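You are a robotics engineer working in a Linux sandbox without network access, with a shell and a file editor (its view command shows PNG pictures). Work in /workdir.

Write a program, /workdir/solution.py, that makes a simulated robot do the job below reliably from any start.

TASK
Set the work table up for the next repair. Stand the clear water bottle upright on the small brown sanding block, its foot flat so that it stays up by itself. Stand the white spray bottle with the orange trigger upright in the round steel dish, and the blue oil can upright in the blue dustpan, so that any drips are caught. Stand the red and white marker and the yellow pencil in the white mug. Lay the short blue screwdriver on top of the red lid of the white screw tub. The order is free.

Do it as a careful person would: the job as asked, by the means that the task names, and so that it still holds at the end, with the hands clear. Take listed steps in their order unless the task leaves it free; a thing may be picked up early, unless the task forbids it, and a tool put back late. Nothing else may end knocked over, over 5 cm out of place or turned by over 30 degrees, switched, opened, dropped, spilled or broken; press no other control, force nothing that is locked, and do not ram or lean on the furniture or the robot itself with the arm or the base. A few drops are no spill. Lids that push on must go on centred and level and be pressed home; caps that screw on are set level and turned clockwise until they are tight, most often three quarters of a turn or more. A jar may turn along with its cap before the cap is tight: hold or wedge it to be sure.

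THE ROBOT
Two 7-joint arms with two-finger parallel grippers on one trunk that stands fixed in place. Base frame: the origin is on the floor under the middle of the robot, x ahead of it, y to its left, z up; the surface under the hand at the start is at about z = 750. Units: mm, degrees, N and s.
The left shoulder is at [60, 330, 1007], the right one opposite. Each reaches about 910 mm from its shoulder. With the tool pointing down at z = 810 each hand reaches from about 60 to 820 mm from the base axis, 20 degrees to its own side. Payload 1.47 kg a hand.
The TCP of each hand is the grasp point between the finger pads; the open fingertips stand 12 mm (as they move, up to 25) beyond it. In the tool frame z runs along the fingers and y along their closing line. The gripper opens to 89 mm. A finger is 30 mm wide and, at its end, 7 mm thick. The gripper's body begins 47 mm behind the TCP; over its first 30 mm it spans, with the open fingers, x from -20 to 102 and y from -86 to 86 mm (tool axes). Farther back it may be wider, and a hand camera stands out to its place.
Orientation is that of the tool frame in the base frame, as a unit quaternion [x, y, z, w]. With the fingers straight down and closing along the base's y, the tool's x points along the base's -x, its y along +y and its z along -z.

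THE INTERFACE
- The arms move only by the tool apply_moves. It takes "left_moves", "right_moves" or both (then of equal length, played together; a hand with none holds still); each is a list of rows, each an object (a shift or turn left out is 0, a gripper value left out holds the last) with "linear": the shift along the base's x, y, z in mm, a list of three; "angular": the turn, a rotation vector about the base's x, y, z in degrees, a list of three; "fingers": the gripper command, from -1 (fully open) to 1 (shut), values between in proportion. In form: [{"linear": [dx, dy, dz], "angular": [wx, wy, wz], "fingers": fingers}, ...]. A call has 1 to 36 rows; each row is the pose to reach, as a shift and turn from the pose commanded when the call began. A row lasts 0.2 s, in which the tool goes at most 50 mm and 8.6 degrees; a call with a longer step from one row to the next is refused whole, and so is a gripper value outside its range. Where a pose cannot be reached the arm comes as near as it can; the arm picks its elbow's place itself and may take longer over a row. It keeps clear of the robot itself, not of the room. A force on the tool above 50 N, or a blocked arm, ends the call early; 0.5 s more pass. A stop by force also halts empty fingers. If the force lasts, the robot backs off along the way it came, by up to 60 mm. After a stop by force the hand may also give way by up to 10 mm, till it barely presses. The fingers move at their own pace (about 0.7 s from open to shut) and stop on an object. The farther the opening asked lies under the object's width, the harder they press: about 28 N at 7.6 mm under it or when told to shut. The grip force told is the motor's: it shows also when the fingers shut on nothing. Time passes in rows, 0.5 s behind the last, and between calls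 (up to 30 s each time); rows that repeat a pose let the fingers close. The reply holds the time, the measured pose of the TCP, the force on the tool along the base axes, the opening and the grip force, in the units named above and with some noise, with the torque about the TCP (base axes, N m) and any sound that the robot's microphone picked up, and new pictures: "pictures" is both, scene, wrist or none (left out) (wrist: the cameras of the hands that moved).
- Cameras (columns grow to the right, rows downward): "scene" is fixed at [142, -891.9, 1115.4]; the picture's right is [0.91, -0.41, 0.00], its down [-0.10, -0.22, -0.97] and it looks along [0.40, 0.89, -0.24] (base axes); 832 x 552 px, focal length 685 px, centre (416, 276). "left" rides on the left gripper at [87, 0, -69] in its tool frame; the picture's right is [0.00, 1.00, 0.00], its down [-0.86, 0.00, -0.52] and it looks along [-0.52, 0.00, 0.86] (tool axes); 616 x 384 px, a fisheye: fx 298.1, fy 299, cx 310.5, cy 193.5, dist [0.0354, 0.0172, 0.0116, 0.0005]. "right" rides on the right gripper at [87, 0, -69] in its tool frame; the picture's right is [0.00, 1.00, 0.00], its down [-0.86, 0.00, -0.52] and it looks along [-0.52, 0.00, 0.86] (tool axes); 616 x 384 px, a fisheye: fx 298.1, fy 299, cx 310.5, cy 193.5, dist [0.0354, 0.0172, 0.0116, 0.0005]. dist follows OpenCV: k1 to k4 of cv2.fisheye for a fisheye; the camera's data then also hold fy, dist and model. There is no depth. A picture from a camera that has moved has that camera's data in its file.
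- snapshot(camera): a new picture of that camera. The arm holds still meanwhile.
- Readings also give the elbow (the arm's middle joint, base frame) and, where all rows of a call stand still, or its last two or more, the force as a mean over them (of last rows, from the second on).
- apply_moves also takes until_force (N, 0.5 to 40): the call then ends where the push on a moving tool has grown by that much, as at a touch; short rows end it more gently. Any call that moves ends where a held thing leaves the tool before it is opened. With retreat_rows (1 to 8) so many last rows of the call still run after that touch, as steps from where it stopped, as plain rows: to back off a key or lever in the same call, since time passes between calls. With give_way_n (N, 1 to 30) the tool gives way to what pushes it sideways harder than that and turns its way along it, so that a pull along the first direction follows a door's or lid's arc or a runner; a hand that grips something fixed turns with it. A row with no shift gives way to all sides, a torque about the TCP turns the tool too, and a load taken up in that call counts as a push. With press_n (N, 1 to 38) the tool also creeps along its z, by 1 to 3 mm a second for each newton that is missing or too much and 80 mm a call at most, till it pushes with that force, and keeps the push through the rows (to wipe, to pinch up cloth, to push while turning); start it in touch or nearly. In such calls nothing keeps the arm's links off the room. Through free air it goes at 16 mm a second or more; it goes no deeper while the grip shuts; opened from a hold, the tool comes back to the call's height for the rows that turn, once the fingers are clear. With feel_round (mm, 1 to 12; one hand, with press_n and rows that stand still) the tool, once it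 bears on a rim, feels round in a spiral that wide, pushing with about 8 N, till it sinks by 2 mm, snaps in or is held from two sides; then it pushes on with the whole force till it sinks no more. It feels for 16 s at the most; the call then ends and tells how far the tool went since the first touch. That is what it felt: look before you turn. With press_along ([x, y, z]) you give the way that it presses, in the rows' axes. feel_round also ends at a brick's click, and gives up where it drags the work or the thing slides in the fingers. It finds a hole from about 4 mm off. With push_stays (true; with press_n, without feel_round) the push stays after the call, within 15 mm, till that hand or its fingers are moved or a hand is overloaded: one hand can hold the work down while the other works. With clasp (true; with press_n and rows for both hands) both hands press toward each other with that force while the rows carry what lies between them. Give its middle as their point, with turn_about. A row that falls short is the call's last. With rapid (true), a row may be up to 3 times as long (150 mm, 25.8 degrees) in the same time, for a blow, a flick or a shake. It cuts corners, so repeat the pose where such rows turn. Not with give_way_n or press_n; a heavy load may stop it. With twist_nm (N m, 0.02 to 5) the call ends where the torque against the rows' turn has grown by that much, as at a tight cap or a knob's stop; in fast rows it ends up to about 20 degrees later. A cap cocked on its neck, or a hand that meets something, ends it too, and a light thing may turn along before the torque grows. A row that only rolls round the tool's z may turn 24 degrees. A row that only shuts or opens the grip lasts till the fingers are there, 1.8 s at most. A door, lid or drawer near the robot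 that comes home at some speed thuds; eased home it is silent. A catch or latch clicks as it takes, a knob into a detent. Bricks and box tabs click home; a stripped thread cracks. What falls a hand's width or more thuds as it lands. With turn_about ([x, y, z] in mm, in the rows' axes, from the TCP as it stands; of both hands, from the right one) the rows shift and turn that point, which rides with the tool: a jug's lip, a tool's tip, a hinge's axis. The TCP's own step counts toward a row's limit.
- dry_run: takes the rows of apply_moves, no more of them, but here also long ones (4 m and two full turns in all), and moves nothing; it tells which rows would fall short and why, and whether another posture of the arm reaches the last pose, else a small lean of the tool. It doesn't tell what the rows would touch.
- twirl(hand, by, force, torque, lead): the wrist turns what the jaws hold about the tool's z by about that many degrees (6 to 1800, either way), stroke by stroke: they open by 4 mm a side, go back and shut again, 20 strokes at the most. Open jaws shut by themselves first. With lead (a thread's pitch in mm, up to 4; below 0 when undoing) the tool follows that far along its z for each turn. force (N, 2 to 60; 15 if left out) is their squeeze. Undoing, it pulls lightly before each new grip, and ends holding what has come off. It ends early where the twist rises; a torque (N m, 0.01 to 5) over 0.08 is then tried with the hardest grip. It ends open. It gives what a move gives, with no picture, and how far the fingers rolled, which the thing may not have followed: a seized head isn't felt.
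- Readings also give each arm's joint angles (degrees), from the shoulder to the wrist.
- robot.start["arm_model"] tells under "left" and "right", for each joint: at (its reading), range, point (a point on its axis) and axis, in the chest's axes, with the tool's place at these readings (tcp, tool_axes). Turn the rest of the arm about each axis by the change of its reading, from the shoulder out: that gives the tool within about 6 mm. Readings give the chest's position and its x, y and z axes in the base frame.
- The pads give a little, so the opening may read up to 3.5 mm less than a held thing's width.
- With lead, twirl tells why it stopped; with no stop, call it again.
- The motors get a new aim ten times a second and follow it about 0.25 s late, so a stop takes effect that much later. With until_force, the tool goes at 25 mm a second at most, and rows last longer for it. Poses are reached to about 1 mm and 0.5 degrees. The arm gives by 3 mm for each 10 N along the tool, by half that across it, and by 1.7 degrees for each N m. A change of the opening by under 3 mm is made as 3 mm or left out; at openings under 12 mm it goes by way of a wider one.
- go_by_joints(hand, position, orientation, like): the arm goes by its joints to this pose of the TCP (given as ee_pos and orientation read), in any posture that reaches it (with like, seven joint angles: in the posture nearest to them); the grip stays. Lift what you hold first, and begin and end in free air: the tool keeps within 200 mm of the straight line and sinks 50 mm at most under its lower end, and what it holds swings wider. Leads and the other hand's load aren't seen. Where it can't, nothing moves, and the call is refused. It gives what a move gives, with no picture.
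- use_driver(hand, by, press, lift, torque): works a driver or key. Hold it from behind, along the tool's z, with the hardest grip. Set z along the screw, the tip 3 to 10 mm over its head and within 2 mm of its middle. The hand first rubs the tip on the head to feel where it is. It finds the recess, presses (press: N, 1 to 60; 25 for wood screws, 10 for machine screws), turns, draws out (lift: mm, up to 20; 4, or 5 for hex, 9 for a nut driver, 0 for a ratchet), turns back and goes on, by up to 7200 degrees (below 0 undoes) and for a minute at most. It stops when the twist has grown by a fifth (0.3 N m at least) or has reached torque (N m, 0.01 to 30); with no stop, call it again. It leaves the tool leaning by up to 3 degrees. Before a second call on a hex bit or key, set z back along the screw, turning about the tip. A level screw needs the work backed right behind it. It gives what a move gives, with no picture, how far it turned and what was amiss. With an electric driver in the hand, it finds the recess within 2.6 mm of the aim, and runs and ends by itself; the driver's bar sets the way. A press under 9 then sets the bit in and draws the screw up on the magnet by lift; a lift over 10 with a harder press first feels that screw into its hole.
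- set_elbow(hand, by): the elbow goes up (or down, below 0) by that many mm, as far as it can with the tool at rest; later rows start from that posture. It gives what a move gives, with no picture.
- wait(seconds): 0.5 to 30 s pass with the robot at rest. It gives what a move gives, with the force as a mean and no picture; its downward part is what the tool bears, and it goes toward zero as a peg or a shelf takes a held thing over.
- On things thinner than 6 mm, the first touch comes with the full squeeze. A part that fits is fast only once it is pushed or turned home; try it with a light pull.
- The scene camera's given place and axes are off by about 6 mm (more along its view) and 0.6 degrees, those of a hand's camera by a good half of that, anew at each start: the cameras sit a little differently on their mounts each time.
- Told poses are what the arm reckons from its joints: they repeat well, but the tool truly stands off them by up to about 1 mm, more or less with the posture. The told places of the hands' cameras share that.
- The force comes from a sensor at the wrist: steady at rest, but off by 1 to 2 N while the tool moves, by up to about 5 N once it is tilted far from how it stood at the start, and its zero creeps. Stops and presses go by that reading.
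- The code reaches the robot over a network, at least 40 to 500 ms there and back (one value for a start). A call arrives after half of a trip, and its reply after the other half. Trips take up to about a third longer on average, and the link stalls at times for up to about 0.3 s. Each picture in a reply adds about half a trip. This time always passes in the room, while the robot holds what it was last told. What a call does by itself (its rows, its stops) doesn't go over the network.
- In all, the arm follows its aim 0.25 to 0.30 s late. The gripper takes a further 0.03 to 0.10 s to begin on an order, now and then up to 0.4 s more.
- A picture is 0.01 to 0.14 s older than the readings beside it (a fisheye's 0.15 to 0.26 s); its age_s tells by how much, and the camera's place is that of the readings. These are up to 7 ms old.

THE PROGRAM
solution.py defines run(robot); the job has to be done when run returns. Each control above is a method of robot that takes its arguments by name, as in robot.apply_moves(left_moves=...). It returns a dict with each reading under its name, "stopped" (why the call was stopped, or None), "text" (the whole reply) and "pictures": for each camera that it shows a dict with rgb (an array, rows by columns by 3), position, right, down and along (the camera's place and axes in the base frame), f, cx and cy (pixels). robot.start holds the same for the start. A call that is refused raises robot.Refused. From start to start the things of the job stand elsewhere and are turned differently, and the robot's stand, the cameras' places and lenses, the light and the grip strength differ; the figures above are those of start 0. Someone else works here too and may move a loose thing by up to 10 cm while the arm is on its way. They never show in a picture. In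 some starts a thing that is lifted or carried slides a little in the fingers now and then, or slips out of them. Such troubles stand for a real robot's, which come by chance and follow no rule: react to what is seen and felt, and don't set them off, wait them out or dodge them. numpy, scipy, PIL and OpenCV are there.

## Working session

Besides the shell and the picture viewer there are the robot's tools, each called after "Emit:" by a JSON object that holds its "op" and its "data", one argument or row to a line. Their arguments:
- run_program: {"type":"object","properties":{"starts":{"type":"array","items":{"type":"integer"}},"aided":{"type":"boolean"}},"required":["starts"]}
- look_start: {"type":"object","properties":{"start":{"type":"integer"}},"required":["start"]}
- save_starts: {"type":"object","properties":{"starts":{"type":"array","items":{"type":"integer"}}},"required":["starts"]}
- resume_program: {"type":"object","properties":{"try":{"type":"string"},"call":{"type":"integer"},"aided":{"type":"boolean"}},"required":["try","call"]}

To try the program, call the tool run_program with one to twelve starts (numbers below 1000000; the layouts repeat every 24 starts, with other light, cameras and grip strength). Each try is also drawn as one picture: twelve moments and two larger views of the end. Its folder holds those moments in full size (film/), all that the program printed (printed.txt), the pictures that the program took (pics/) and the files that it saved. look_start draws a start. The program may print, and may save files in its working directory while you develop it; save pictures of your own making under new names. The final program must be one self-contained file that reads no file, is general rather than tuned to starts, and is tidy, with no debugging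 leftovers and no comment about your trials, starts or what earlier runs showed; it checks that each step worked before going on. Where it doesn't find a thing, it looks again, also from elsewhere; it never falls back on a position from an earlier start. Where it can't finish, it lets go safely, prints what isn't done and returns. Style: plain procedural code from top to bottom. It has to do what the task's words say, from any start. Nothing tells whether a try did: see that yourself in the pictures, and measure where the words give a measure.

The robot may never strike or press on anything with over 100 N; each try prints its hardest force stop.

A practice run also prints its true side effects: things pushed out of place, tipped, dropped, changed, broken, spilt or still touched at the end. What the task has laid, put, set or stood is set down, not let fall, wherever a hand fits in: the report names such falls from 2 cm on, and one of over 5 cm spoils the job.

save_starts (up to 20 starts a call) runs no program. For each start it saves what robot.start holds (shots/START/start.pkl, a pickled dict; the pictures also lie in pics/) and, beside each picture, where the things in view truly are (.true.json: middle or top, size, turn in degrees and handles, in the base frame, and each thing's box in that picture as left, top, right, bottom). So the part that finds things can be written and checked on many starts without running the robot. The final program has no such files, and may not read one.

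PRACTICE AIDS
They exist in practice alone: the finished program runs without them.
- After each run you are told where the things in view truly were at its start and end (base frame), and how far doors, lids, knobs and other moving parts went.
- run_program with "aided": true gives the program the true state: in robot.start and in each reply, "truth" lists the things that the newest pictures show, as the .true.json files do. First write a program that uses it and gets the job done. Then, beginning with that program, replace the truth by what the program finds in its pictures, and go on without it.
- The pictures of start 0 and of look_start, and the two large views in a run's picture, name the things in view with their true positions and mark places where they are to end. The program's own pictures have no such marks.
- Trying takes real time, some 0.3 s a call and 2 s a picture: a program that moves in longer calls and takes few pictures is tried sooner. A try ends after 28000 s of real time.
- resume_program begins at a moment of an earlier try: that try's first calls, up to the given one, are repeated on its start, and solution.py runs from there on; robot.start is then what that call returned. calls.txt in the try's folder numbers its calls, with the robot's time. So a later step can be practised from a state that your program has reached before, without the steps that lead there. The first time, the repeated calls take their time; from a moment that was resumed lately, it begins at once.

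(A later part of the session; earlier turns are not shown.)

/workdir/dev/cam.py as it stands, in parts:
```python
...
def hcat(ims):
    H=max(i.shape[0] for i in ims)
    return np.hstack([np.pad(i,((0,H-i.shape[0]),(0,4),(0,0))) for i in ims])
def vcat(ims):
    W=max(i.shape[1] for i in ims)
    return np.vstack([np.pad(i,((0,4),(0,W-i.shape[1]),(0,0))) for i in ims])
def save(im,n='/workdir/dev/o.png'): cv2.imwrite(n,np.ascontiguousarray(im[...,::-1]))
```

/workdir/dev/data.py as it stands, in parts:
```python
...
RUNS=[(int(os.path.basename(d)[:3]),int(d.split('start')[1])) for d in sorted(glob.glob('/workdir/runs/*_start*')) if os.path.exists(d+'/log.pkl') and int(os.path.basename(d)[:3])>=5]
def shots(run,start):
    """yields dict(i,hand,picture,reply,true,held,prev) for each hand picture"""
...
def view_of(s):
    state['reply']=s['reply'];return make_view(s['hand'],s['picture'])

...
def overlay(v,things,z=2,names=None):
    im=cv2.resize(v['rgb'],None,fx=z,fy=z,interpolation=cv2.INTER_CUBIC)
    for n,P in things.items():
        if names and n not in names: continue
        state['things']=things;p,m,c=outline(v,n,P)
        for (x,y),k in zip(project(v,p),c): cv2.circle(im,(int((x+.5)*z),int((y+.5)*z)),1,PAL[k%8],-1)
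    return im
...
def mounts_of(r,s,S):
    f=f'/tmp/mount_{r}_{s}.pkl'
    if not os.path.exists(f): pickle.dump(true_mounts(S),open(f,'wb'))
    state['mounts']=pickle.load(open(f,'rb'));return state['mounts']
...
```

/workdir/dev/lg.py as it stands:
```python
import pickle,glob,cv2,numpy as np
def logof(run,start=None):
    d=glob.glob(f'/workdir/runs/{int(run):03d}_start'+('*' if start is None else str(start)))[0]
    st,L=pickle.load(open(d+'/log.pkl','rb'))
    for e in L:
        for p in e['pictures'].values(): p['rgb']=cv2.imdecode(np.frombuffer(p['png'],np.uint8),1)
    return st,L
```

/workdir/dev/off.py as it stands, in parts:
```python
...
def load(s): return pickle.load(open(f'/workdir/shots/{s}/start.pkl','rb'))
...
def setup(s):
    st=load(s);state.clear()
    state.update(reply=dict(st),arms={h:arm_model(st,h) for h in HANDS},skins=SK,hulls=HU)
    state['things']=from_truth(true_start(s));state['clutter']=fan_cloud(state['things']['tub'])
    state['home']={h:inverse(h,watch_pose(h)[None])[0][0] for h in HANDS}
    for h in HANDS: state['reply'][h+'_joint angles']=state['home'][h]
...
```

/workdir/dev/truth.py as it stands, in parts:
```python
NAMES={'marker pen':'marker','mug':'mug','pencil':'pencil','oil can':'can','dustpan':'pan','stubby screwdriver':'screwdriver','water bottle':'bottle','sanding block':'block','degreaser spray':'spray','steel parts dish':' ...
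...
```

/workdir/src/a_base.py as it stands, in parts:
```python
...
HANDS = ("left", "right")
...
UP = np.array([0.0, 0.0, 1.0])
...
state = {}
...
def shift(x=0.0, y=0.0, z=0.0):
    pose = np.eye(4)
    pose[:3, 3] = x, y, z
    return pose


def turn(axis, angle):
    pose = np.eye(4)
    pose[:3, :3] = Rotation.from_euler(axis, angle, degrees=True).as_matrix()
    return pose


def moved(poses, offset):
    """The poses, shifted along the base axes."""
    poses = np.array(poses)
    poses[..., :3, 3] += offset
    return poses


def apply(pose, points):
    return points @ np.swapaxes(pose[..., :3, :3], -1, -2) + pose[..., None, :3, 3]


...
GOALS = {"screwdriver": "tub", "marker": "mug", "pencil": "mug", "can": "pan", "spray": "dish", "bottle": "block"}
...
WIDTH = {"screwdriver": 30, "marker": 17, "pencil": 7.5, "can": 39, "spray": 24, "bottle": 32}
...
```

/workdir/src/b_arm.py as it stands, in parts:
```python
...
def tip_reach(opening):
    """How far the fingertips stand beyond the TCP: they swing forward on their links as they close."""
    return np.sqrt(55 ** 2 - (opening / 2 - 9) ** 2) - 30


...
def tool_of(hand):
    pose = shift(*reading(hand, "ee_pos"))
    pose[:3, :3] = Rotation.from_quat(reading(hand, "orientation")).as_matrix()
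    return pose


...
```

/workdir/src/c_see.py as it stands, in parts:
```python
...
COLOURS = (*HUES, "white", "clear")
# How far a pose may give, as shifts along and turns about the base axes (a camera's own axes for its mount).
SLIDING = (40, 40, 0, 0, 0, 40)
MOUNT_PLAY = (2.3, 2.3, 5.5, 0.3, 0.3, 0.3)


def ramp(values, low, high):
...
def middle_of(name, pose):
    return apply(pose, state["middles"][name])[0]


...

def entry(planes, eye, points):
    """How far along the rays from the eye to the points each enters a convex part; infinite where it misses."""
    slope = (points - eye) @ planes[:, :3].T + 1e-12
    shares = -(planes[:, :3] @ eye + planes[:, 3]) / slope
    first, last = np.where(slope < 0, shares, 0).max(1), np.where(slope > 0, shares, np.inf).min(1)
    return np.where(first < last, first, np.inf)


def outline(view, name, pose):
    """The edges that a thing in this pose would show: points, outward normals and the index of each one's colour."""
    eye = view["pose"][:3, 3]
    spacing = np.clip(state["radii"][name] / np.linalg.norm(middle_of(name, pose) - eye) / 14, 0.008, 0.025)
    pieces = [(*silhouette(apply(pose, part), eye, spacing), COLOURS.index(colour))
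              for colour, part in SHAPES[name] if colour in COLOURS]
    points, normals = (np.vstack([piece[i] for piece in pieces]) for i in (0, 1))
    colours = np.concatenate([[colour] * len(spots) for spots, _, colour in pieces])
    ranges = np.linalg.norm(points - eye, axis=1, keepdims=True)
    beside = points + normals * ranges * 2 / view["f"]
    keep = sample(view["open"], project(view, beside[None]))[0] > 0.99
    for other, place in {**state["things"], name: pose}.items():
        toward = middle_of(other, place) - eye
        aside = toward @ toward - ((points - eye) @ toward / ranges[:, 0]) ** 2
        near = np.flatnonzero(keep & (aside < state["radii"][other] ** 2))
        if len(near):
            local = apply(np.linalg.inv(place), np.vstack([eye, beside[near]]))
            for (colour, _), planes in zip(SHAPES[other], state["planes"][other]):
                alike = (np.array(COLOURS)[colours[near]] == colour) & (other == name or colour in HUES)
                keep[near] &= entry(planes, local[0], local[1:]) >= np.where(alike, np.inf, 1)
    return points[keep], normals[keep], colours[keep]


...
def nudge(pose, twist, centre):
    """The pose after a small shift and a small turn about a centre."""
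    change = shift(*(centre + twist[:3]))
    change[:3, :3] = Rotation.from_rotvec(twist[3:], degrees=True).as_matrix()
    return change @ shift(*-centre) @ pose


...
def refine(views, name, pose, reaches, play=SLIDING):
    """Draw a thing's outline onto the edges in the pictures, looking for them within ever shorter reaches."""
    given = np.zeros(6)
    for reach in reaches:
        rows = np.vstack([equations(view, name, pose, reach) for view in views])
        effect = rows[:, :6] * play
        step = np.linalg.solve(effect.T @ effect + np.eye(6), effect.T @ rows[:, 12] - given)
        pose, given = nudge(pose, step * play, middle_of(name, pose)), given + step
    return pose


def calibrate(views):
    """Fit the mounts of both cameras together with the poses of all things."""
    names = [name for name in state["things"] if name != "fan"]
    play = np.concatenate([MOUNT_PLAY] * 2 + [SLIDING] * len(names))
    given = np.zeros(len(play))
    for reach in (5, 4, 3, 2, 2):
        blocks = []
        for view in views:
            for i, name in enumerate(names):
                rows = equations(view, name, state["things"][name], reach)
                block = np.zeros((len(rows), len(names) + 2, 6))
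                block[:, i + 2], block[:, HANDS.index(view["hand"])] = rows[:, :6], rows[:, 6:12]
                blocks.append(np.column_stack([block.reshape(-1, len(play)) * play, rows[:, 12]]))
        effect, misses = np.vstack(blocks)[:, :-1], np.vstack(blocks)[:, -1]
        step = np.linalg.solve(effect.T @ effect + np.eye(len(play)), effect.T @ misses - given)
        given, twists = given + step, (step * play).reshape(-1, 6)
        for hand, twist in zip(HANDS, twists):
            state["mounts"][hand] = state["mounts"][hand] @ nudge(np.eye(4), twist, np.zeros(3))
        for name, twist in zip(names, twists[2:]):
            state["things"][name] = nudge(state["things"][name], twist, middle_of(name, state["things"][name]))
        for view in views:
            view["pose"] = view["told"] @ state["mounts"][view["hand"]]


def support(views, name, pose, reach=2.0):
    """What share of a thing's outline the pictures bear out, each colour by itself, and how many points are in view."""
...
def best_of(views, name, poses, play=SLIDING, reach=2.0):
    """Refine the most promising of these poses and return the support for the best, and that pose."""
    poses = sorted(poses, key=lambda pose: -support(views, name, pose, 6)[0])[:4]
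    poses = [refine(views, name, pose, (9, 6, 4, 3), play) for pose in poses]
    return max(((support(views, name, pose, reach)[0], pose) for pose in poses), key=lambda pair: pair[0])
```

View /workdir/dev/o.png

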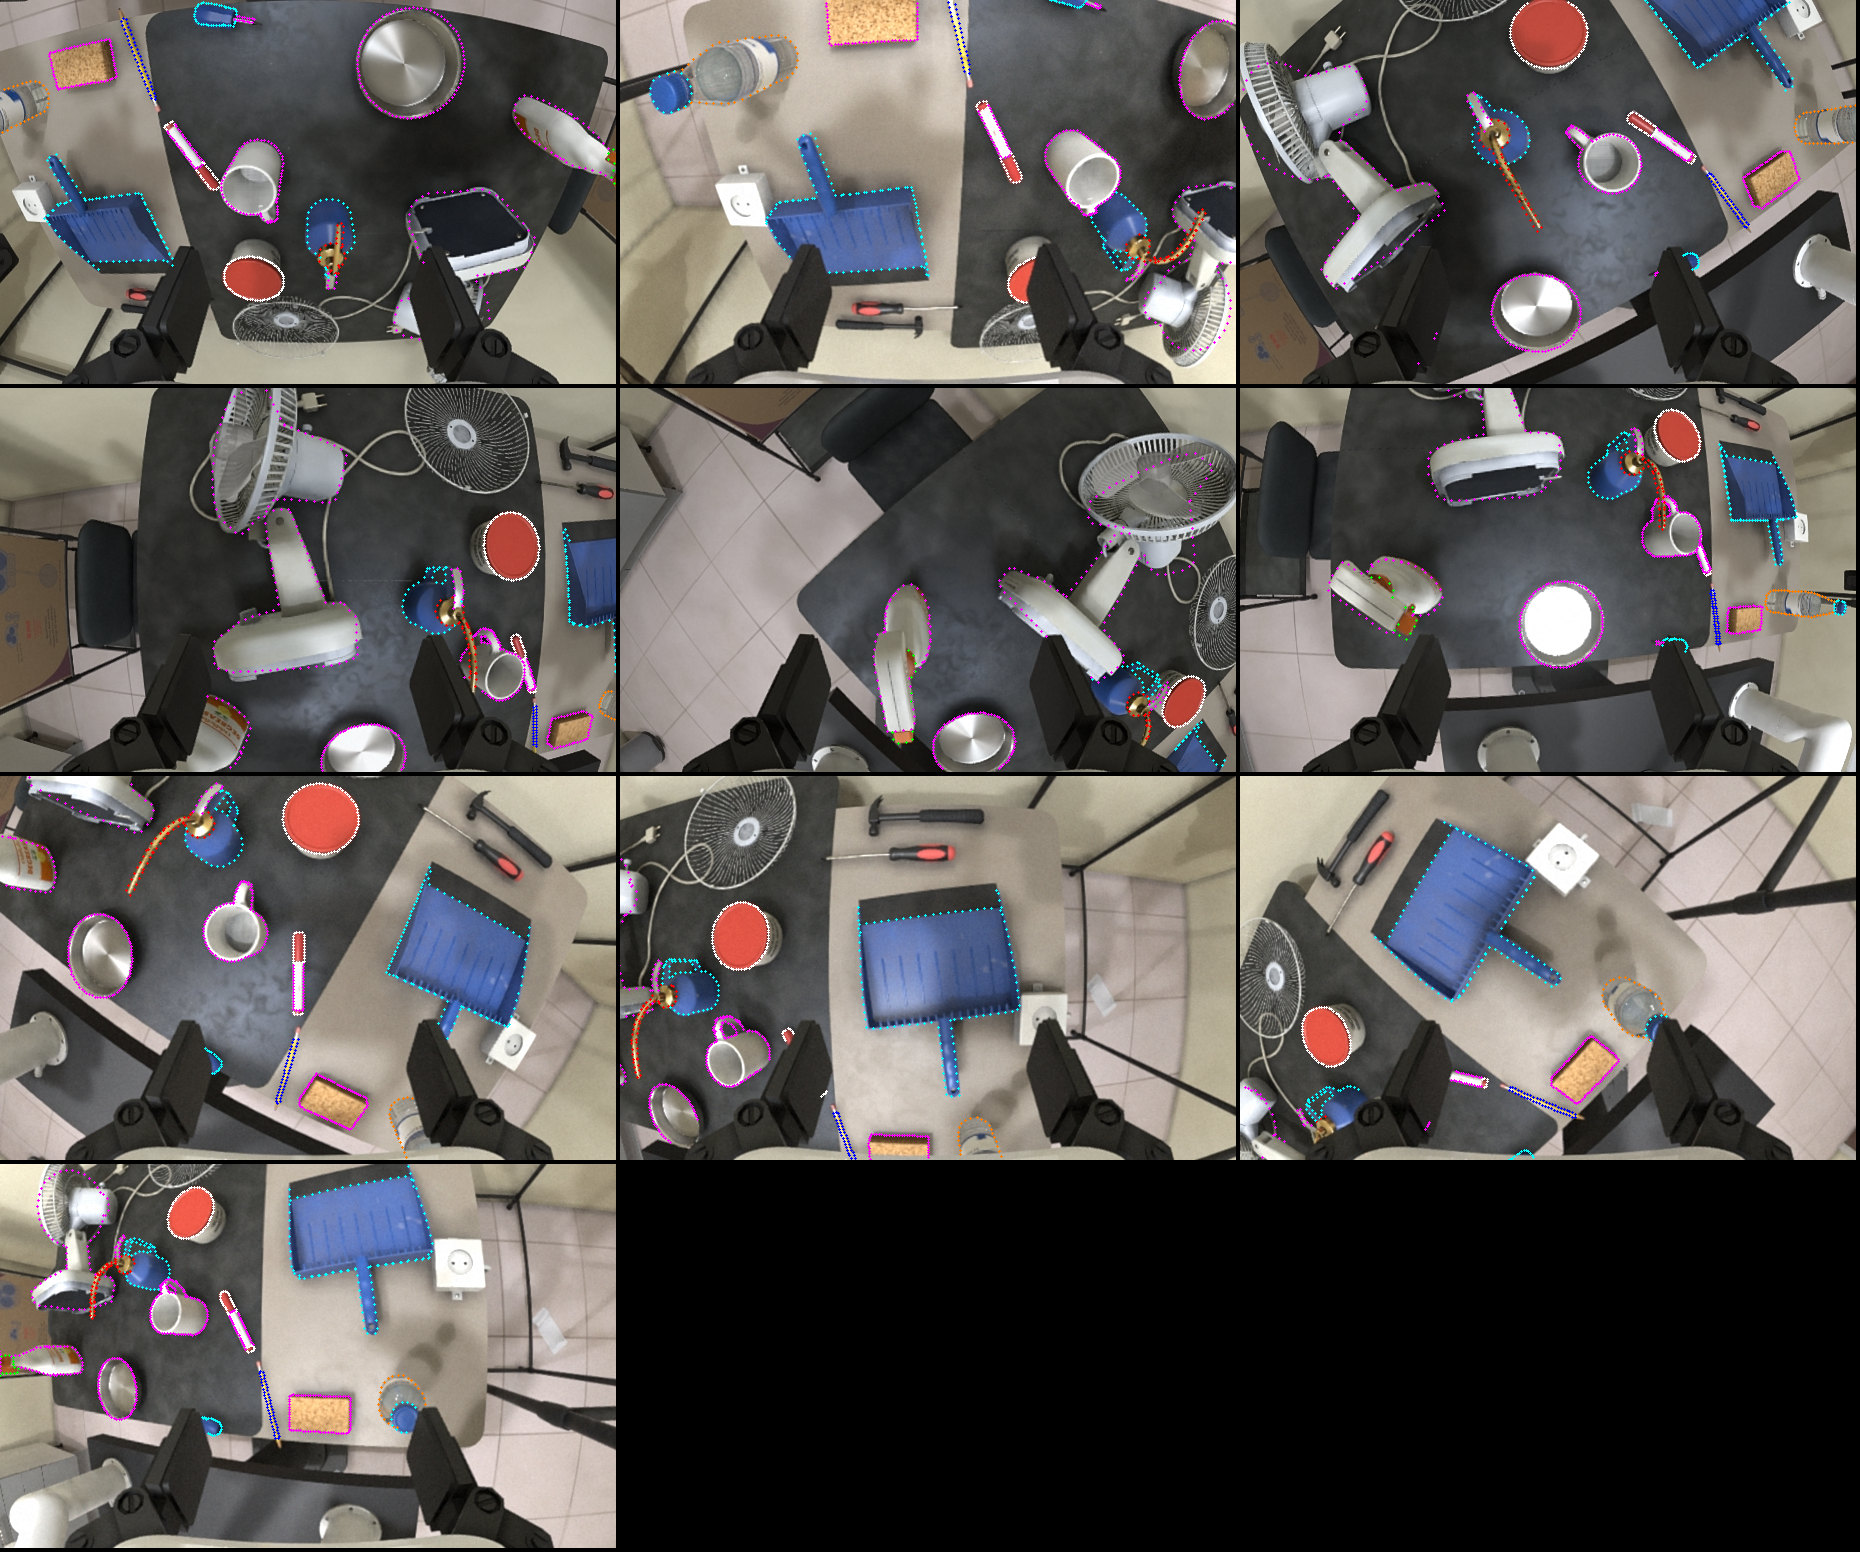

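```bash
cd /workdir/dev && export OMP_NUM_THREADS=1 && cat > sstat.py <<'E'
from data import *
rng=np.random.default_rng(0);R={}
for r,s in RUNS[int(sys.argv[1])::4]:
    S=shots(r,s);mounts_of(r,s,S)
    for x in S:
        if x['i']<18: continue
        v=view_of(x);T=dict(x['true'])
        if x['held']: T[x['held'][1]]=tool_of(x['held'][0])@np.linalg.inv(x['held'][2])
        for n in T:
            if abs(T[n][2,2])<.99 or (x['held'] and x['held'][1]==n): continue
            state['things']=T
            a,c=support([v],n,T[n],3)
            if c<6: continue
            an=rng.uniform(0,6.28);P=moved(T[n],rng.uniform(25,100)*np.array([np.cos(an),np.sin(an),0]))
            b,cb=support([v],n,P,3)
            R.setdefault(n,[]).append((c,a,cb,b,np.linalg.norm(middle_of(n,T[n])-v['pose'][:3,3])))
pickle.dump(R,open('/tmp/ss%s.pkl'%sys.argv[1],'wb'))
E
(python sstat.py 0 & python sstat.py 1; wait); python - <<'E'
import pickle,numpy as np
A=pickle.load(open('/tmp/ss0.pkl','rb'));B=pickle.load(open('/tmp/ss1.pkl','rb'))
for n in A:
    D=np.array(A[n]+B[n]);o=n.ljust(12)
    for lo,hi in((6,15),(15,30),(30,60),(60,999)):
        t=D[(D[:,0]>=lo)&(D[:,0]<hi),1];f=D[(D[:,2]>=lo)&(D[:,2]<hi),3]
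        o+=' | %3d '%len(t)+(' '.join('%.2f'%q for q in np.percentile(t,[2,10,50])) if len(t) else ' '*14)+' / '+(' '.join('%.2f'%q for q in np.percentile(f,[50,98])) if len(f) else ' '*9)
    print(o)
import glob
print(sorted(round(min(pickle.load(open(f,'rb'))[h+'_ee_pos'][2] for h in('left','right'))) for f in glob.glob('/workdir/shots/*/start.pkl')))
E
```

```text
marker       |   4 0.25 0.26 0.39 / 0.00 0.06 |  13 0.01 0.01 0.02 / 0.05 0.15 |  38 0.00 0.00 0.60 / 0.00 0.17 |  45 0.66 0.69 0.74 / 0.03 0.20
mug          |  24 0.00 0.19 0.41 / 0.06 0.32 |  60 0.35 0.44 0.59 / 0.09 0.24 |  96 0.51 0.56 0.66 / 0.11 0.35 | 144 0.59 0.67 0.73 / 0.14 0.31
pencil       |   8 0.05 0.25 0.49 / 0.00 0.31 |  16 0.45 0.49 0.66 / 0.00 0.40 |  93 0.66 0.70 0.76 / 0.00 0.43 |  15 0.76 0.78 0.81 / 0.00 0.51
can          |  23 0.15 0.37 0.52 / 0.01 0.13 |  31 0.32 0.39 0.62 / 0.05 0.19 |  35 0.41 0.48 0.63 / 0.08 0.35 | 167 0.56 0.64 0.73 / 0.07 0.28
pan          |  30 0.17 0.34 0.50 / 0.00 0.36 |  45 0.34 0.42 0.64 / 0.01 0.42 |  88 0.51 0.58 0.71 / 0.03 0.36 | 152 0.66 0.75 0.80 / 0.03 0.32
screwdriver  |  14 0.04 0.18 0.62 / 0.00 0.27 |  25 0.22 0.25 0.52 / 0.00 0.12 | 144 0.44 0.60 0.67 / 0.03 0.25 |  31 0.44 0.65 0.77 / 0.06 0.19
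fan          |  42 0.05 0.13 0.27 / 0.14 0.33 |  46 0.19 0.24 0.43 / 0.12 0.33 |  88 0.33 0.41 0.54 / 0.15 0.35 |  84 0.34 0.38 0.54 / 0.23 0.39
dish         |  19 0.00 0.10 0.39 / 0.12 0.22 |  41 0.39 0.45 0.53 / 0.17 0.39 | 118 0.54 0.58 0.66 / 0.14 0.32 | 125 0.61 0.65 0.74 / 0.13 0.28
block        |   8 0.03 0.13 0.49 / 0.00 0.40 |  51 0.54 0.59 0.69 / 0.01 0.20 | 158 0.55 0.63 0.75 / 0.00 0.27 |  87 0.72 0.73 0.79 / 0.00 0.20
tub          |  15 0.00 0.11 0.40 / 0.01 0.13 |  39 0.40 0.55 0.67 / 0.07 0.28 | 156 0.55 0.68 0.75 / 0.07 0.29 |  23 0.62 0.74 0.82 / 0.05 0.16
spray        |  30 0.20 0.24 0.38 / 0.15 0.35 |  22 0.34 0.41 0.51 / 0.12 0.32 |  30 0.32 0.37 0.47 / 0.09 0.52 | 116 0.41 0.46 0.61 / 0.08 0.23
bottle       |  20 0.12 0.19 0.31 / 0.10 0.35 |  26 0.27 0.33 0.44 / 0.10 0.42 |  75 0.43 0.54 0.65 / 0.07 0.26 |  69 0.59 0.62 0.68 / 0.09 0.23
[1059, 1063, 1065, 1070, 1072, 1072, 1076, 1078, 1079, 1080, 1082, 1084, 1085, 1087, 1088, 1088, 1089, 1093, 1094, 1097, 1100, 1102, 1104, 1104, 1104, 1105, 1106, 1111, 1111, 1113, 1114, 1119, 1120, 1120, 1123, 1126, 1140, 1146, 1151, 1160]
```

```bash
cd /workdir/dev && export OMP_NUM_THREADS=1 && python - <<'E'
from data import *
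S=shots(7,9);mounts_of(7,9,S)
ims=[]
for x in S:
    if x['held'] and x['hand']==x['held'][0]:
        v=view_of(x);T=dict(x['true']);T[x['held'][1]]=tool_of(x['held'][0])@np.linalg.inv(x['held'][2])
        im=overlay(v,T,z=1,names=[x['held'][1],GOALS[x['held'][1]]]);cv2.putText(im,str(x['i']),(3,14),0,.5,(255,255,0),1);ims.append(im)
print(len(ims))
save(vcat([hcat(ims[i:i+3]) for i in range(0,min(12,len(ims)),3)]))
E
```

```text
12
```

View /workdir/dev/o.png

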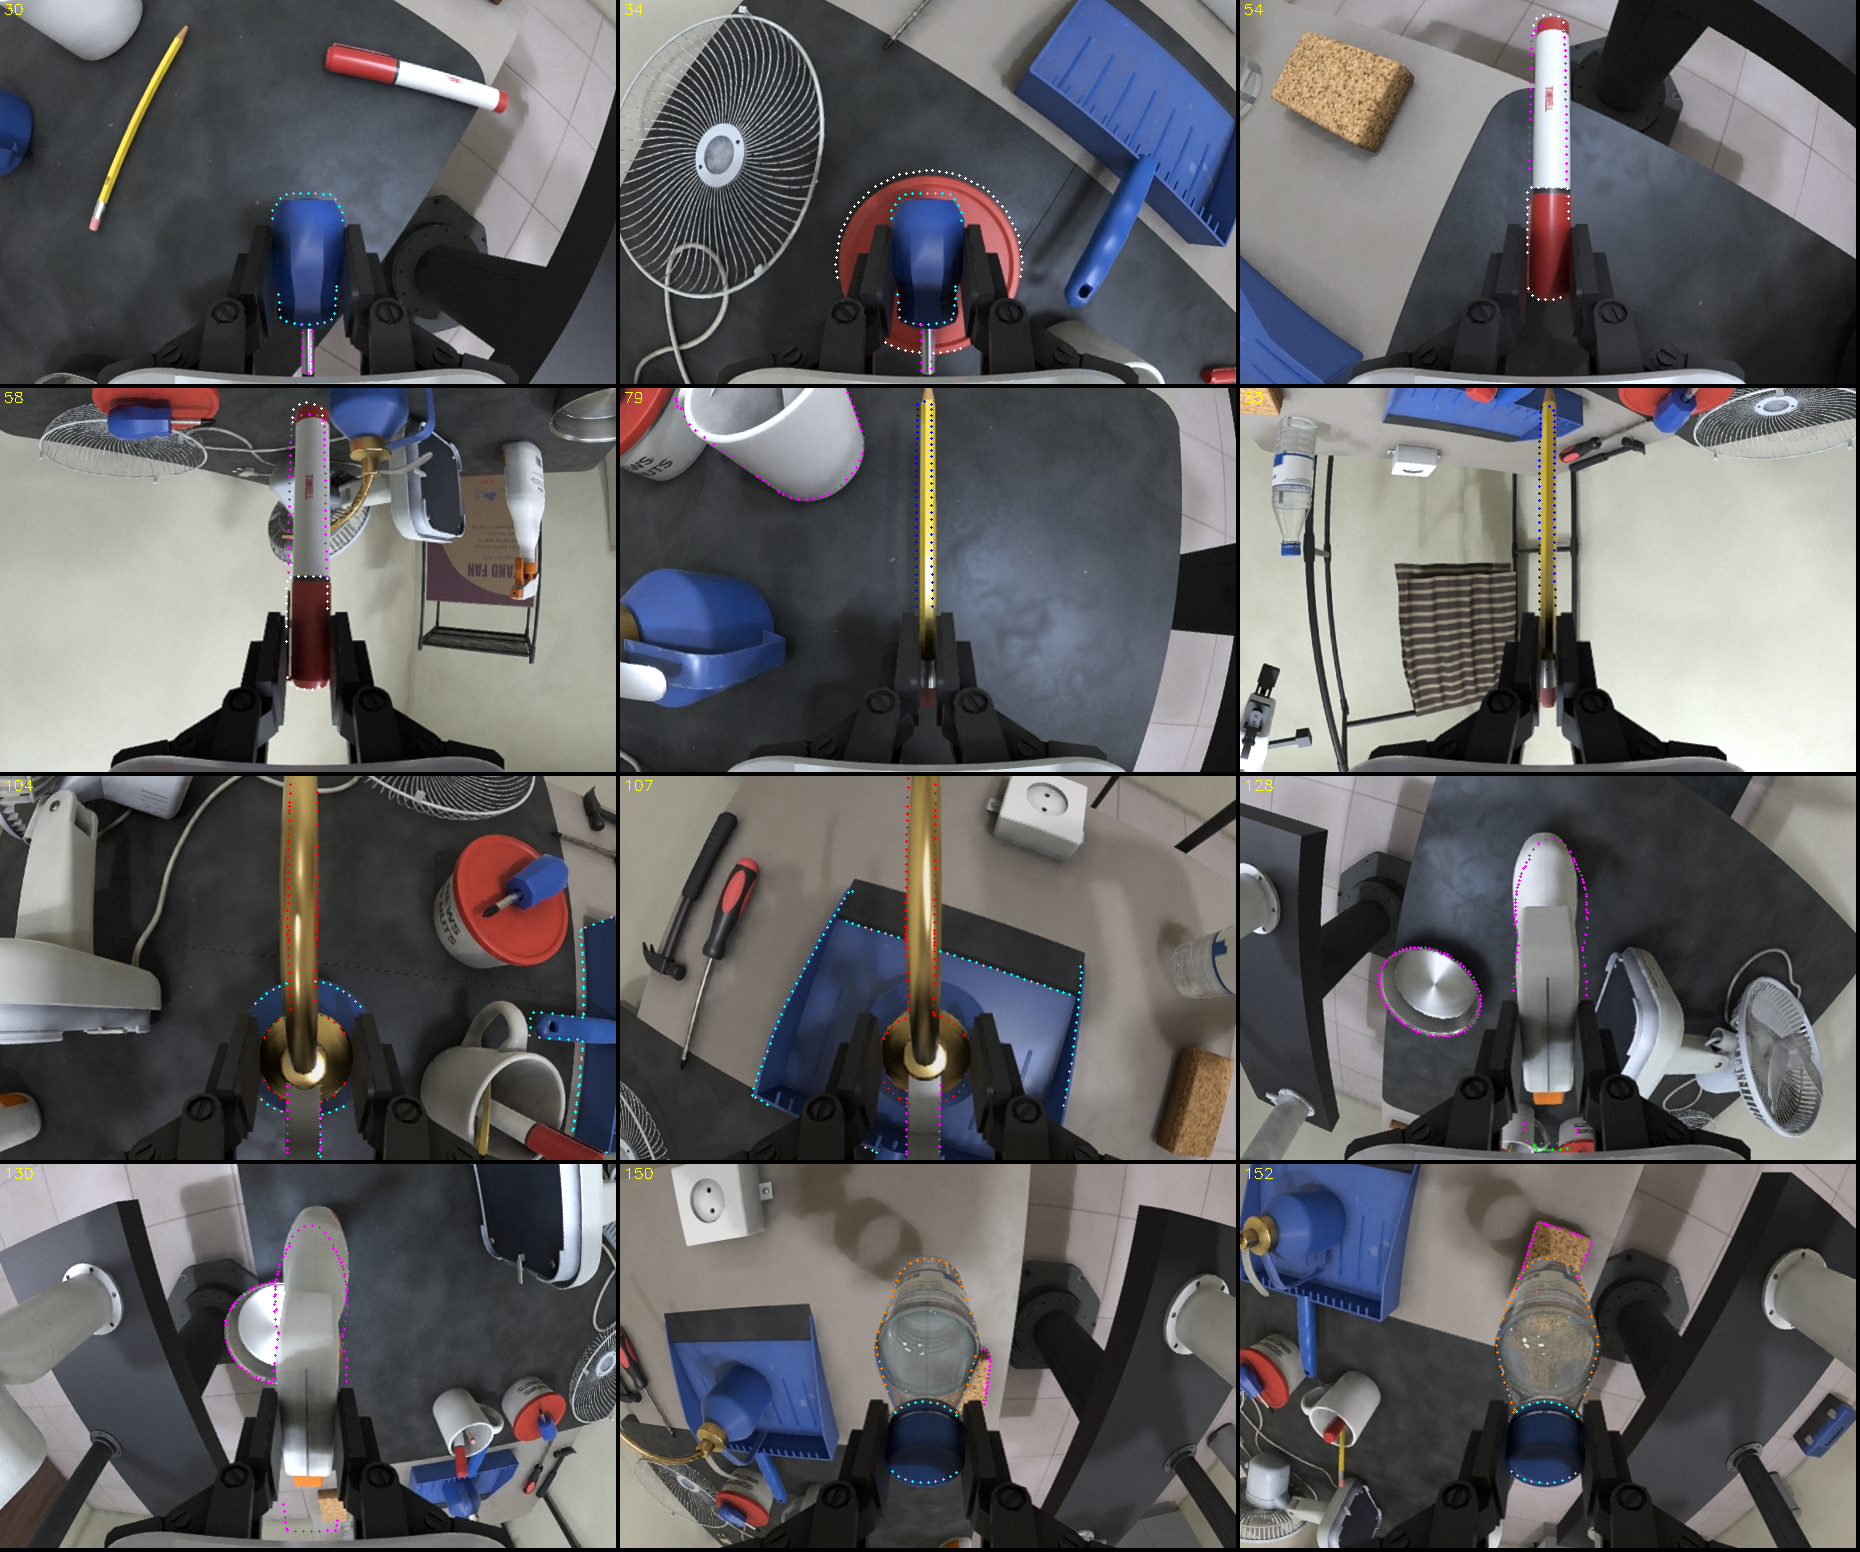

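```bash
cd /workdir && python - <<'E'
s=open('src/c_see.py').read()
s=s.replace('''# How far a pose may give, as shifts along and turns about the base axes (a camera's own axes for its mount).
SLIDING = (40, 40, 0, 0, 0, 40)
MOUNT_PLAY = (2.3, 2.3, 5.5, 0.3, 0.3, 0.3)
''','''# How far a pose may give, as shifts along and turns about the base axes (a camera's own axes for its mount).
SLIDING = np.diag([40, 40, 0, 0, 0, 40])
LOOSE = np.diag([20, 20, 3, 4, 4, 30])
MOUNT_PLAY = (2.3, 2.3, 5.5, 0.3, 0.3, 0.3)
''')
s=s.replace('''        effect = rows[:, :6] * play
''','''        effect = rows[:, :6] @ play
''').replace("nudge(pose, step * play, middle_of(name, pose))","nudge(pose, play @ step, middle_of(name, pose))")
s=s.replace("[SLIDING] * len(names))","[SLIDING.diagonal()] * len(names))")
s=s.replace('''def entry(planes, eye, points):
    """How far along the rays from the eye to the points each enters a convex part; infinite where it misses."""
    slope = (points - eye) @ planes[:, :3].T + 1e-12
    shares = -(planes[:, :3] @ eye + planes[:, 3]) / slope
    first, last = np.where(slope < 0, shares, 0).max(1), np.where(slope > 0, shares, np.inf).min(1)
    return np.where(first < last, first, np.inf)
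''','''def entry(planes, eye, points, open_top):
    """How far along the rays from the eye to the points each meets a convex part; infinite where it misses."""
    slope = (points - eye) @ planes[:, :3].T + 1e-12
    shares = -(planes[:, :3] @ eye + planes[:, 3]) / slope
    entries, last = np.where(slope < 0, shares, 0), np.where(slope > 0, shares, np.inf).min(1)
    met = np.where(open_top & (planes[entries.argmax(1), 2] > 0.999), last, entries.max(1))
    return np.where(entries.max(1) < last, met, np.inf)
''')
s=s.replace('''                keep[near] &= entry(planes, local[0], local[1:]) >= np.where(alike, np.inf, 1)''','''                keep[near] &= entry(planes, local[0], local[1:], other == "mug") >= np.where(alike, np.inf, 1)''')
s+='''

def fit_in_hand(views, name, pose, tool):
    """The pose of a held thing, which may have slid or swung between the pads, and the support for it."""
    pads, (along, across, ahead) = apply(tool, tip_reach(WIDTH[name]) / 2 * UP[None])[0], tool[:3, :3].T
    swings = [np.append(np.radians(np.cross(axis, middle_of(name, pose) - pads)), axis) for axis in tool[:3, :3].T]
    shifts = np.pad([6 * along, 1.5 * across, 6 * ahead], ((0, 0), (0, 3)))
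    play = np.vstack([shifts, np.multiply([[1], [6], [1]], swings)]).T
    share, fitted = best_of(views, name, [pose], play)
    if share < 0.6:
        slid = [nudge(pose, np.append(-drop * UP, swing * across), pads)
                for drop in range(0, 36, 7) for swing in range(-24, 25, 6)]
        better, other = best_of(views, name, slid, play)
        if better > share + 0.06:
            return better, other
    return share, fitted
'''
open('src/c_see.py','w').write(s)
E
cd dev && sed -i "s/;state\['clutter'\]=fan_cloud(state\['things'\]\['tub'\])//; /state\['clutter'\]=fan_cloud/d" off.py && cat > thold.py <<'E'
from data import *
def differ(name, one, other):
    if name=='bottle': p=np.array([[0,0,0],[0,0,215.]])
    else: p=state['corners'][name]
    return np.linalg.norm(apply(one,p)-apply(other,p),axis=1).max()
for r,s in RUNS[int(sys.argv[1])::2]:
    S=shots(r,s);M=mounts_of(r,s,S);out=[]
    rng=np.random.default_rng(s)
    state['mounts']={h:M[h]@shift(*rng.normal(0,1,3)) for h in HANDS}
    for k,x in enumerate(S):
        if not(x['held'] and x['hand']==x['held'][0]): continue
        h,n,g=x['held'];V=[view_of(x)]
        if int(sys.argv[2]):
            if not(k+1<len(S) and S[k+1]['i']==x['i']+1 and S[k+1]['hand']!=h): continue
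            V.append(view_of(S[k+1]))
        T=dict(x['true']);P=T[n]=tool_of(h)@np.linalg.inv(g);state['things']=T
        sc,Q=fit_in_hand(V,n,P,tool_of(h))
        t=[t for t in x['raw'] if NAMES.get(t['name'])==n]
        def cen(P):
            c=apply(P,state['corners'][n]);a=turn('z',t[0]['yaw']);c=c@a[:3,:3];return a[:3,:3]@(c.min(0)+c.max(0))/2
        e=(np.linalg.norm(cen(P)-t[0]['centre']),np.linalg.norm(cen(Q)-t[0]['centre'])) if t else (-1,-1)
        out.append('%s %.2f d%.0f e%.0f>%.0f'%(n[:3],sc,differ(n,P,Q),*e))
    print(s,' | '.join(out),flush=True)
E
export OMP_NUM_THREADS=1; (python thold.py 0 0 > a.txt & python thold.py 1 0 > b.txt; wait; cat a.txt b.txt)
```

```text
2 scr 0.66 d5 e1>6 | scr 0.56 d3 e2>2 | scr 0.65 d3 e1>2 | scr 0.61 d4 e5>4 | mar 0.78 d4 e1>3 | mar 0.67 d8 e5>6 | pen 0.85 d6 e0>5 | pen 0.73 d6 e1>5 | can 0.73 d5 e2>2 | can 0.69 d6 e1>2 | spr 0.78 d4 e1>5 | spr 0.66 d10 e1>8 | bot 0.73 d18 e1>13 | bot 0.72 d17 e2>11
1 scr 0.69 d3 e1>1 | scr 0.70 d7 e2>3 | mar 0.67 d1 e1>1 | mar 0.67 d1 e2>1 | mar 0.76 d5 e1>4 | mar 0.68 d8 e0>5 | pen 0.83 d6 e1>6 | pen 0.81 d12 e0>7 | can 0.77 d5 e2>5 | can 0.74 d6 e2>5 | can 0.74 d4 e2>6 | can 0.77 d6 e2>8 | spr 0.79 d5 e2>5 | spr 0.69 d11 e1>8 | bot 0.76 d6 e1>4 | bot 0.69 d6 e2>3
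4 scr 0.73 d4 e0>4 | scr 0.70 d6 e5>4 | mar 0.77 d7 e3>3 | mar 0.62 d16 e2>6 | spr 0.80 d4 e2>5 | spr 0.67 d14 e3>11 | bot 0.70 d14 e2>9 | bot 0.73 d3 e2>3
6 scr 0.65 d9 e1>3 | scr 0.65 d7 e1>5 | mar 0.80 d7 e0>4 | mar 0.68 d2 e2>1 | pen 0.83 d7 e1>5 | pen 0.84 d6 e0>5 | pen 0.84 d6 e1>6 | can 0.81 d5 e2>4 | can 0.82 d4 e2>3 | can 0.79 d3 e2>3 | can 0.79 d4 e1>2 | spr 0.63 d4 e1>2 | spr 0.58 d6 e1>3 | bot 0.68 d10 e1>7 | bot 0.71 d9 e2>5
11 scr 0.55 d3 e1>2 | scr 0.59 d3 e2>3 | mar 0.77 d2 e1>2 | pen 0.84 d8 e1>6 | pen 0.82 d7 e1>7 | can 0.85 d4 e2>5 | can 0.82 d10 e1>4 | can 0.83 d3 e2>3 | can 0.73 d4 e1>3 | spr 0.79 d5 e2>5 | spr 0.72 d5 e2>4 | bot 0.73 d10 e2>7 | bot 0.75 d1 e2>2
13 scr 0.62 d9 e1>7 | scr 0.59 d34 e2>12 | mar 0.74 d8 e1>5 | mar 0.70 d10 e3>6 | pen 0.85 d8 e1>7 | pen 0.85 d10 e0>9 | can 0.77 d7 e1>8 | can 0.79 d7 e2>8 | can 0.84 d2 e2>3 | can 0.75 d7 e2>4 | spr 0.58 d6 e1>6 | spr 0.58 d6 e1>4 | bot 0.70 d3 e2>3 | bot 0.73 d2 e1>2
15 scr 0.64 d5 e1>4 | scr 0.58 d11 e6>5 | mar 0.77 d8 e1>6 | mar 0.67 d10 e3>5 | pen 0.84 d5 e1>5 | pen 0.82 d9 e2>7 | can 0.75 d5 e1>4 | can 0.69 d7 e3>5 | spr 0.78 d6 e1>6 | spr 0.69 d10 e1>7 | bot 0.74 d17 e1>11 | bot 0.71 d17 e1>11
17 scr 0.72 d1 e1>1 | scr 0.49 d13 e1>12 | mar 0.76 d4 e1>3 | mar 0.69 d6 e3>3 | pen 0.84 d6 e1>5 | pen 0.83 d9 e2>8 | can 0.77 d2 e2>3 | can 0.78 d1 e1>2 | can 0.81 d2 e1>2 | can 0.74 d5 e3>2 | spr 0.79 d27 e24>5 | spr 0.64 d27 e27>12 | bot 0.74 d14 e2>8 | bot 0.70 d12 e2>6
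19 scr 0.68 d4 e1>1 | scr 0.68 d4 e1>1 | mar 0.78 d7 e1>3 | mar 0.68 d2 e2>1 | pen 0.85 d7 e1>5 | pen 0.85 d5 e1>4 | can 0.83 d3 e1>3 | can 0.84 d3 e2>3 | can 0.81 d5 e2>5 | can 0.71 d6 e2>5 | spr 0.81 d2 e1>2 | spr 0.69 d9 e1>7 | bot 0.67 d8 e1>7 | bot 0.72 d6 e1>3
9 scr 0.74 d3 e1>3 | scr 0.63 d3 e1>3 | mar 0.73 d4 e1>3 | mar 0.78 d6 e1>3 | pen 0.82 d8 e1>8 | pen 0.84 d6 e2>4 | can 0.71 d7 e1>3 | can 0.83 d22 e6>7 | spr 0.61 d27 e27>5 | spr 0.63 d38 e29>1 | bot 0.70 d13 e1>10 | bot 0.71 d5 e2>2
0 scr 0.66 d4 e1>4 | scr 0.64 d6 e3>3 | mar 0.68 d3 e2>2 | mar 0.62 d7 e3>6 | mar 0.76 d5 e1>2 | mar 0.74 d7 e1>4 | pen 0.84 d5 e0>4 | pen 0.77 d7 e2>4 | can 0.78 d5 e1>5 | can 0.81 d4 e1>4 | can 0.76 d3 e3>3 | can 0.78 d10 e2>3 | spr 0.79 d4 e1>4 | spr 0.70 d7 e1>6 | bot 0.73 d14 e1>10 | bot 0.73 d14 e1>10
3 scr 0.68 d11 e2>7 | scr 0.70 d8 e3>7 | mar 0.79 d5 e1>4 | mar 0.71 d11 e1>6 | pen 0.82 d7 e1>7 | pen 0.85 d4 e1>4 | can 0.79 d9 e2>7 | can 0.76 d13 e2>8 | spr 0.58 d8 e1>7 | spr 0.51 d28 e2>15 | bot 0.67 d12 e1>11 | bot 0.72 d6 e2>2
5 scr 0.52 d12 e1>4 | scr 0.61 d8 e1>6 | mar 0.76 d1 e0>1 | mar 0.68 d2 e2>2 | pen 0.84 d7 e0>4 | pen 0.83 d7 e1>6 | can 0.80 d2 e2>1 | can 0.81 d3 e2>1 | can 0.79 d4 e2>4 | can 0.69 d6 e2>2 | spr 0.80 d4 e2>3 | spr 0.72 d12 e1>8 | bot 0.72 d8 e1>4 | bot 0.70 d4 e1>1
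10 scr 0.69 d6 e1>2 | scr 0.72 d6 e2>4 | mar 0.75 d2 e1>1 | mar 0.74 d2 e3>2 | pen 0.84 d4 e1>3 | pen 0.83 d10 e1>7 | can 0.81 d4 e1>3 | can 0.69 d5 e1>5 | spr 0.59 d4 e1>3 | spr 0.50 d23 e1>9 | bot 0.68 d11 e1>9 | bot 0.72 d6 e1>3
12 scr 0.63 d6 e1>1 | scr 0.69 d7 e2>5 | mar 0.77 d5 e0>4 | mar 0.76 d5 e0>4 | mar 0.78 d3 e1>2 | mar 0.64 d11 e5>2 | pen 0.83 d4 e0>4 | pen 0.81 d7 e1>7 | can 0.73 d5 e2>4 | can 0.62 d5 e2>3 | spr 0.79 d3 e1>2 | spr 0.64 d20 e1>16 | bot 0.70 d6 e1>5 | bot 0.73 d14 e2>9
14 scr 0.68 d3 e1>2 | scr 0.58 d5 e1>4 | mar 0.78 d4 e0>2 | mar 0.74 d6 e1>3 | pen 0.83 d8 e1>7 | pen 0.78 d6 e1>6 | can 0.83 d2 e1>2 | can 0.83 d2 e1>1 | can 0.75 d2 e1>3 | can 0.77 d2 e2>2 | can 0.63 d4 e2>3 | spr 0.81 d2 e1>2 | spr 0.64 d4 e2>4 | bot 0.69 d15 e2>12 | bot 0.71 d4 e2>3
16 scr 0.67 d3 e1>3 | scr 0.70 d5 e1>4 | mar 0.78 d4 e1>4 | mar 0.69 d3 e1>3 | pen 0.84 d5 e0>4 | pen 0.84 d3 e1>3 | pen 0.81 d3 e0>3 | can 0.84 d3 e2>4 | can 0.82 d3 e2>4 | can 0.81 d6 e2>6 | can 0.62 d6 e2>5 | spr 0.51 d4 e2>2 | spr 0.64 d2 e1>2 | bot 0.72 d12 e1>9 | bot 0.71 d5 e2>5
18 scr 0.64 d4 e1>3 | scr 0.63 d7 e2>3 | mar 0.79 d6 e1>5 | mar 0.70 d8 e1>4 | pen 0.83 d8 e1>8 | pen 0.79 d10 e2>6 | can 0.81 d4 e1>4 | can 0.80 d4 e2>6 | can 0.79 d3 e1>4 | can 0.81 d2 e2>4 | can 0.82 d5 e2>5 | can 0.76 d14 e1>7 | spr 0.41 d9 e1>8 | spr 0.54 d18 e1>8 | bot 0.69 d11 e1>8 | bot 0.74 d3 e1>3
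8 scr 0.73 d5 e1>3 | scr 0.70 d6 e2>3 | mar 0.67 d3 e0>2 | mar 0.67 d4 e2>6 | pen 0.84 d4 e1>4 | pen 0.80 d6 e0>4 | can 0.79 d2 e1>3 | can 0.80 d1 e1>2 | can 0.80 d1 e2>2 | can 0.75 d9 e1>4 | spr 0.77 d3 e2>3 | spr 0.77 d3 e1>3 | bot 0.65 d5 e2>3 | bot 0.71 d6 e1>5
```

```bash
cd /workdir/dev && export OMP_NUM_THREADS=1; sed -i 's/np.multiply(\[\[1\], \[6\], \[1\]\], swings)/np.multiply([[0.5], [1.5 if name in UPRIGHT else 5], [0.5]], swings)/; s/\[6 \* along, 1.5 \* across, 6 \* ahead\]/[1.5 * along, 1.5 * across, 1.5 * ahead, 5 * UP]/' ../src/c_see.py && python - <<'E'
s=open('/workdir/src/c_see.py').read()
s=s.replace("    given = np.zeros(6)\n","    given = np.zeros(play.shape[1])\n").replace("effect.T @ effect + np.eye(6), effect.T @ rows","effect.T @ effect + np.eye(len(given)), effect.T @ rows")
open('/workdir/src/c_see.py','w').write(s)
E
(python thold.py 0 1 > a.txt & python thold.py 1 1 > b.txt; wait; cat a.txt b.txt)
```

```text
2 
1 
4 
6 
11 scr 0.58 d2 e2>2 | pen 0.81 d7 e1>6 | can 0.75 d6 e1>1 | can 0.72 d2 e1>1 | spr 0.77 d3 e2>2 | bot 0.76 d2 e2>1
13 scr 0.58 d26 e2>9 | mar 0.72 d7 e3>4 | pen 0.86 d9 e0>9 | can 0.72 d6 e2>5 | can 0.70 d4 e2>4 | spr 0.66 d7 e1>5 | bot 0.73 d2 e1>2
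15 scr 0.65 d11 e6>1 | mar 0.64 d4 e3>1 | pen 0.82 d7 e2>4 | can 0.73 d7 e3>4 | spr 0.74 d4 e1>3 | bot 0.68 d13 e1>9
17 scr 0.53 d7 e1>5 | mar 0.70 d5 e3>3 | pen 0.84 d8 e2>7 | can 0.78 d2 e1>2 | can 0.72 d4 e3>1 | spr 0.64 d21 e27>11 | bot 0.78 d2 e2>2
19 scr 0.67 d3 e1>1 | mar 0.73 d2 e2>1 | pen 0.87 d5 e1>4 | can 0.84 d3 e2>3 | can 0.73 d4 e2>3 | spr 0.76 d3 e1>2 | bot 0.70 d1 e1>1
9 scr 0.56 d3 e1>3 | mar 0.79 d3 e1>3 | pen 0.85 d5 e2>5 | can 0.77 d7 e6>1 | spr 0.69 d39 e29>2 | bot 0.73 d4 e2>3
0 
3 
5 
10 scr 0.74 d3 e2>2 | mar 0.77 d1 e3>2 | pen 0.83 d5 e1>6 | can 0.71 d3 e1>2 | spr 0.60 d13 e1>7 | bot 0.74 d2 e1>1
12 scr 0.69 d6 e2>3 | mar 0.76 d5 e0>4 | mar 0.67 d10 e5>0 | pen 0.84 d5 e1>6 | can 0.70 d5 e2>2 | spr 0.72 d4 e1>3 | bot 0.71 d7 e2>5
14 scr 0.59 d5 e1>3 | mar 0.69 d4 e1>3 | pen 0.83 d6 e1>5 | can 0.83 d3 e1>1 | can 0.68 d3 e2>1 | spr 0.68 d3 e2>1 | bot 0.71 d2 e2>3
16 scr 0.67 d7 e1>4 | mar 0.71 d3 e1>2 | pen 0.86 d10 e0>7 | can 0.80 d3 e2>3 | can 0.66 d6 e2>4 | spr 0.67 d7 e1>4 | bot 0.73 d4 e2>5
18 scr 0.59 d5 e2>2 | mar 0.65 d3 e1>2 | pen 0.83 d7 e2>4 | can 0.77 d2 e2>3 | can 0.77 d2 e2>2 | can 0.65 d8 e1>3 | spr 0.68 d8 e1>3 | bot 0.71 d4 e1>3
8 scr 0.70 d4 e2>2 | mar 0.68 d5 e2>5 | pen 0.84 d4 e0>4 | can 0.75 d3 e1>1 | can 0.70 d2 e1>3 | spr 0.75 d3 e1>3 | bot 0.75 d4 e1>3
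```

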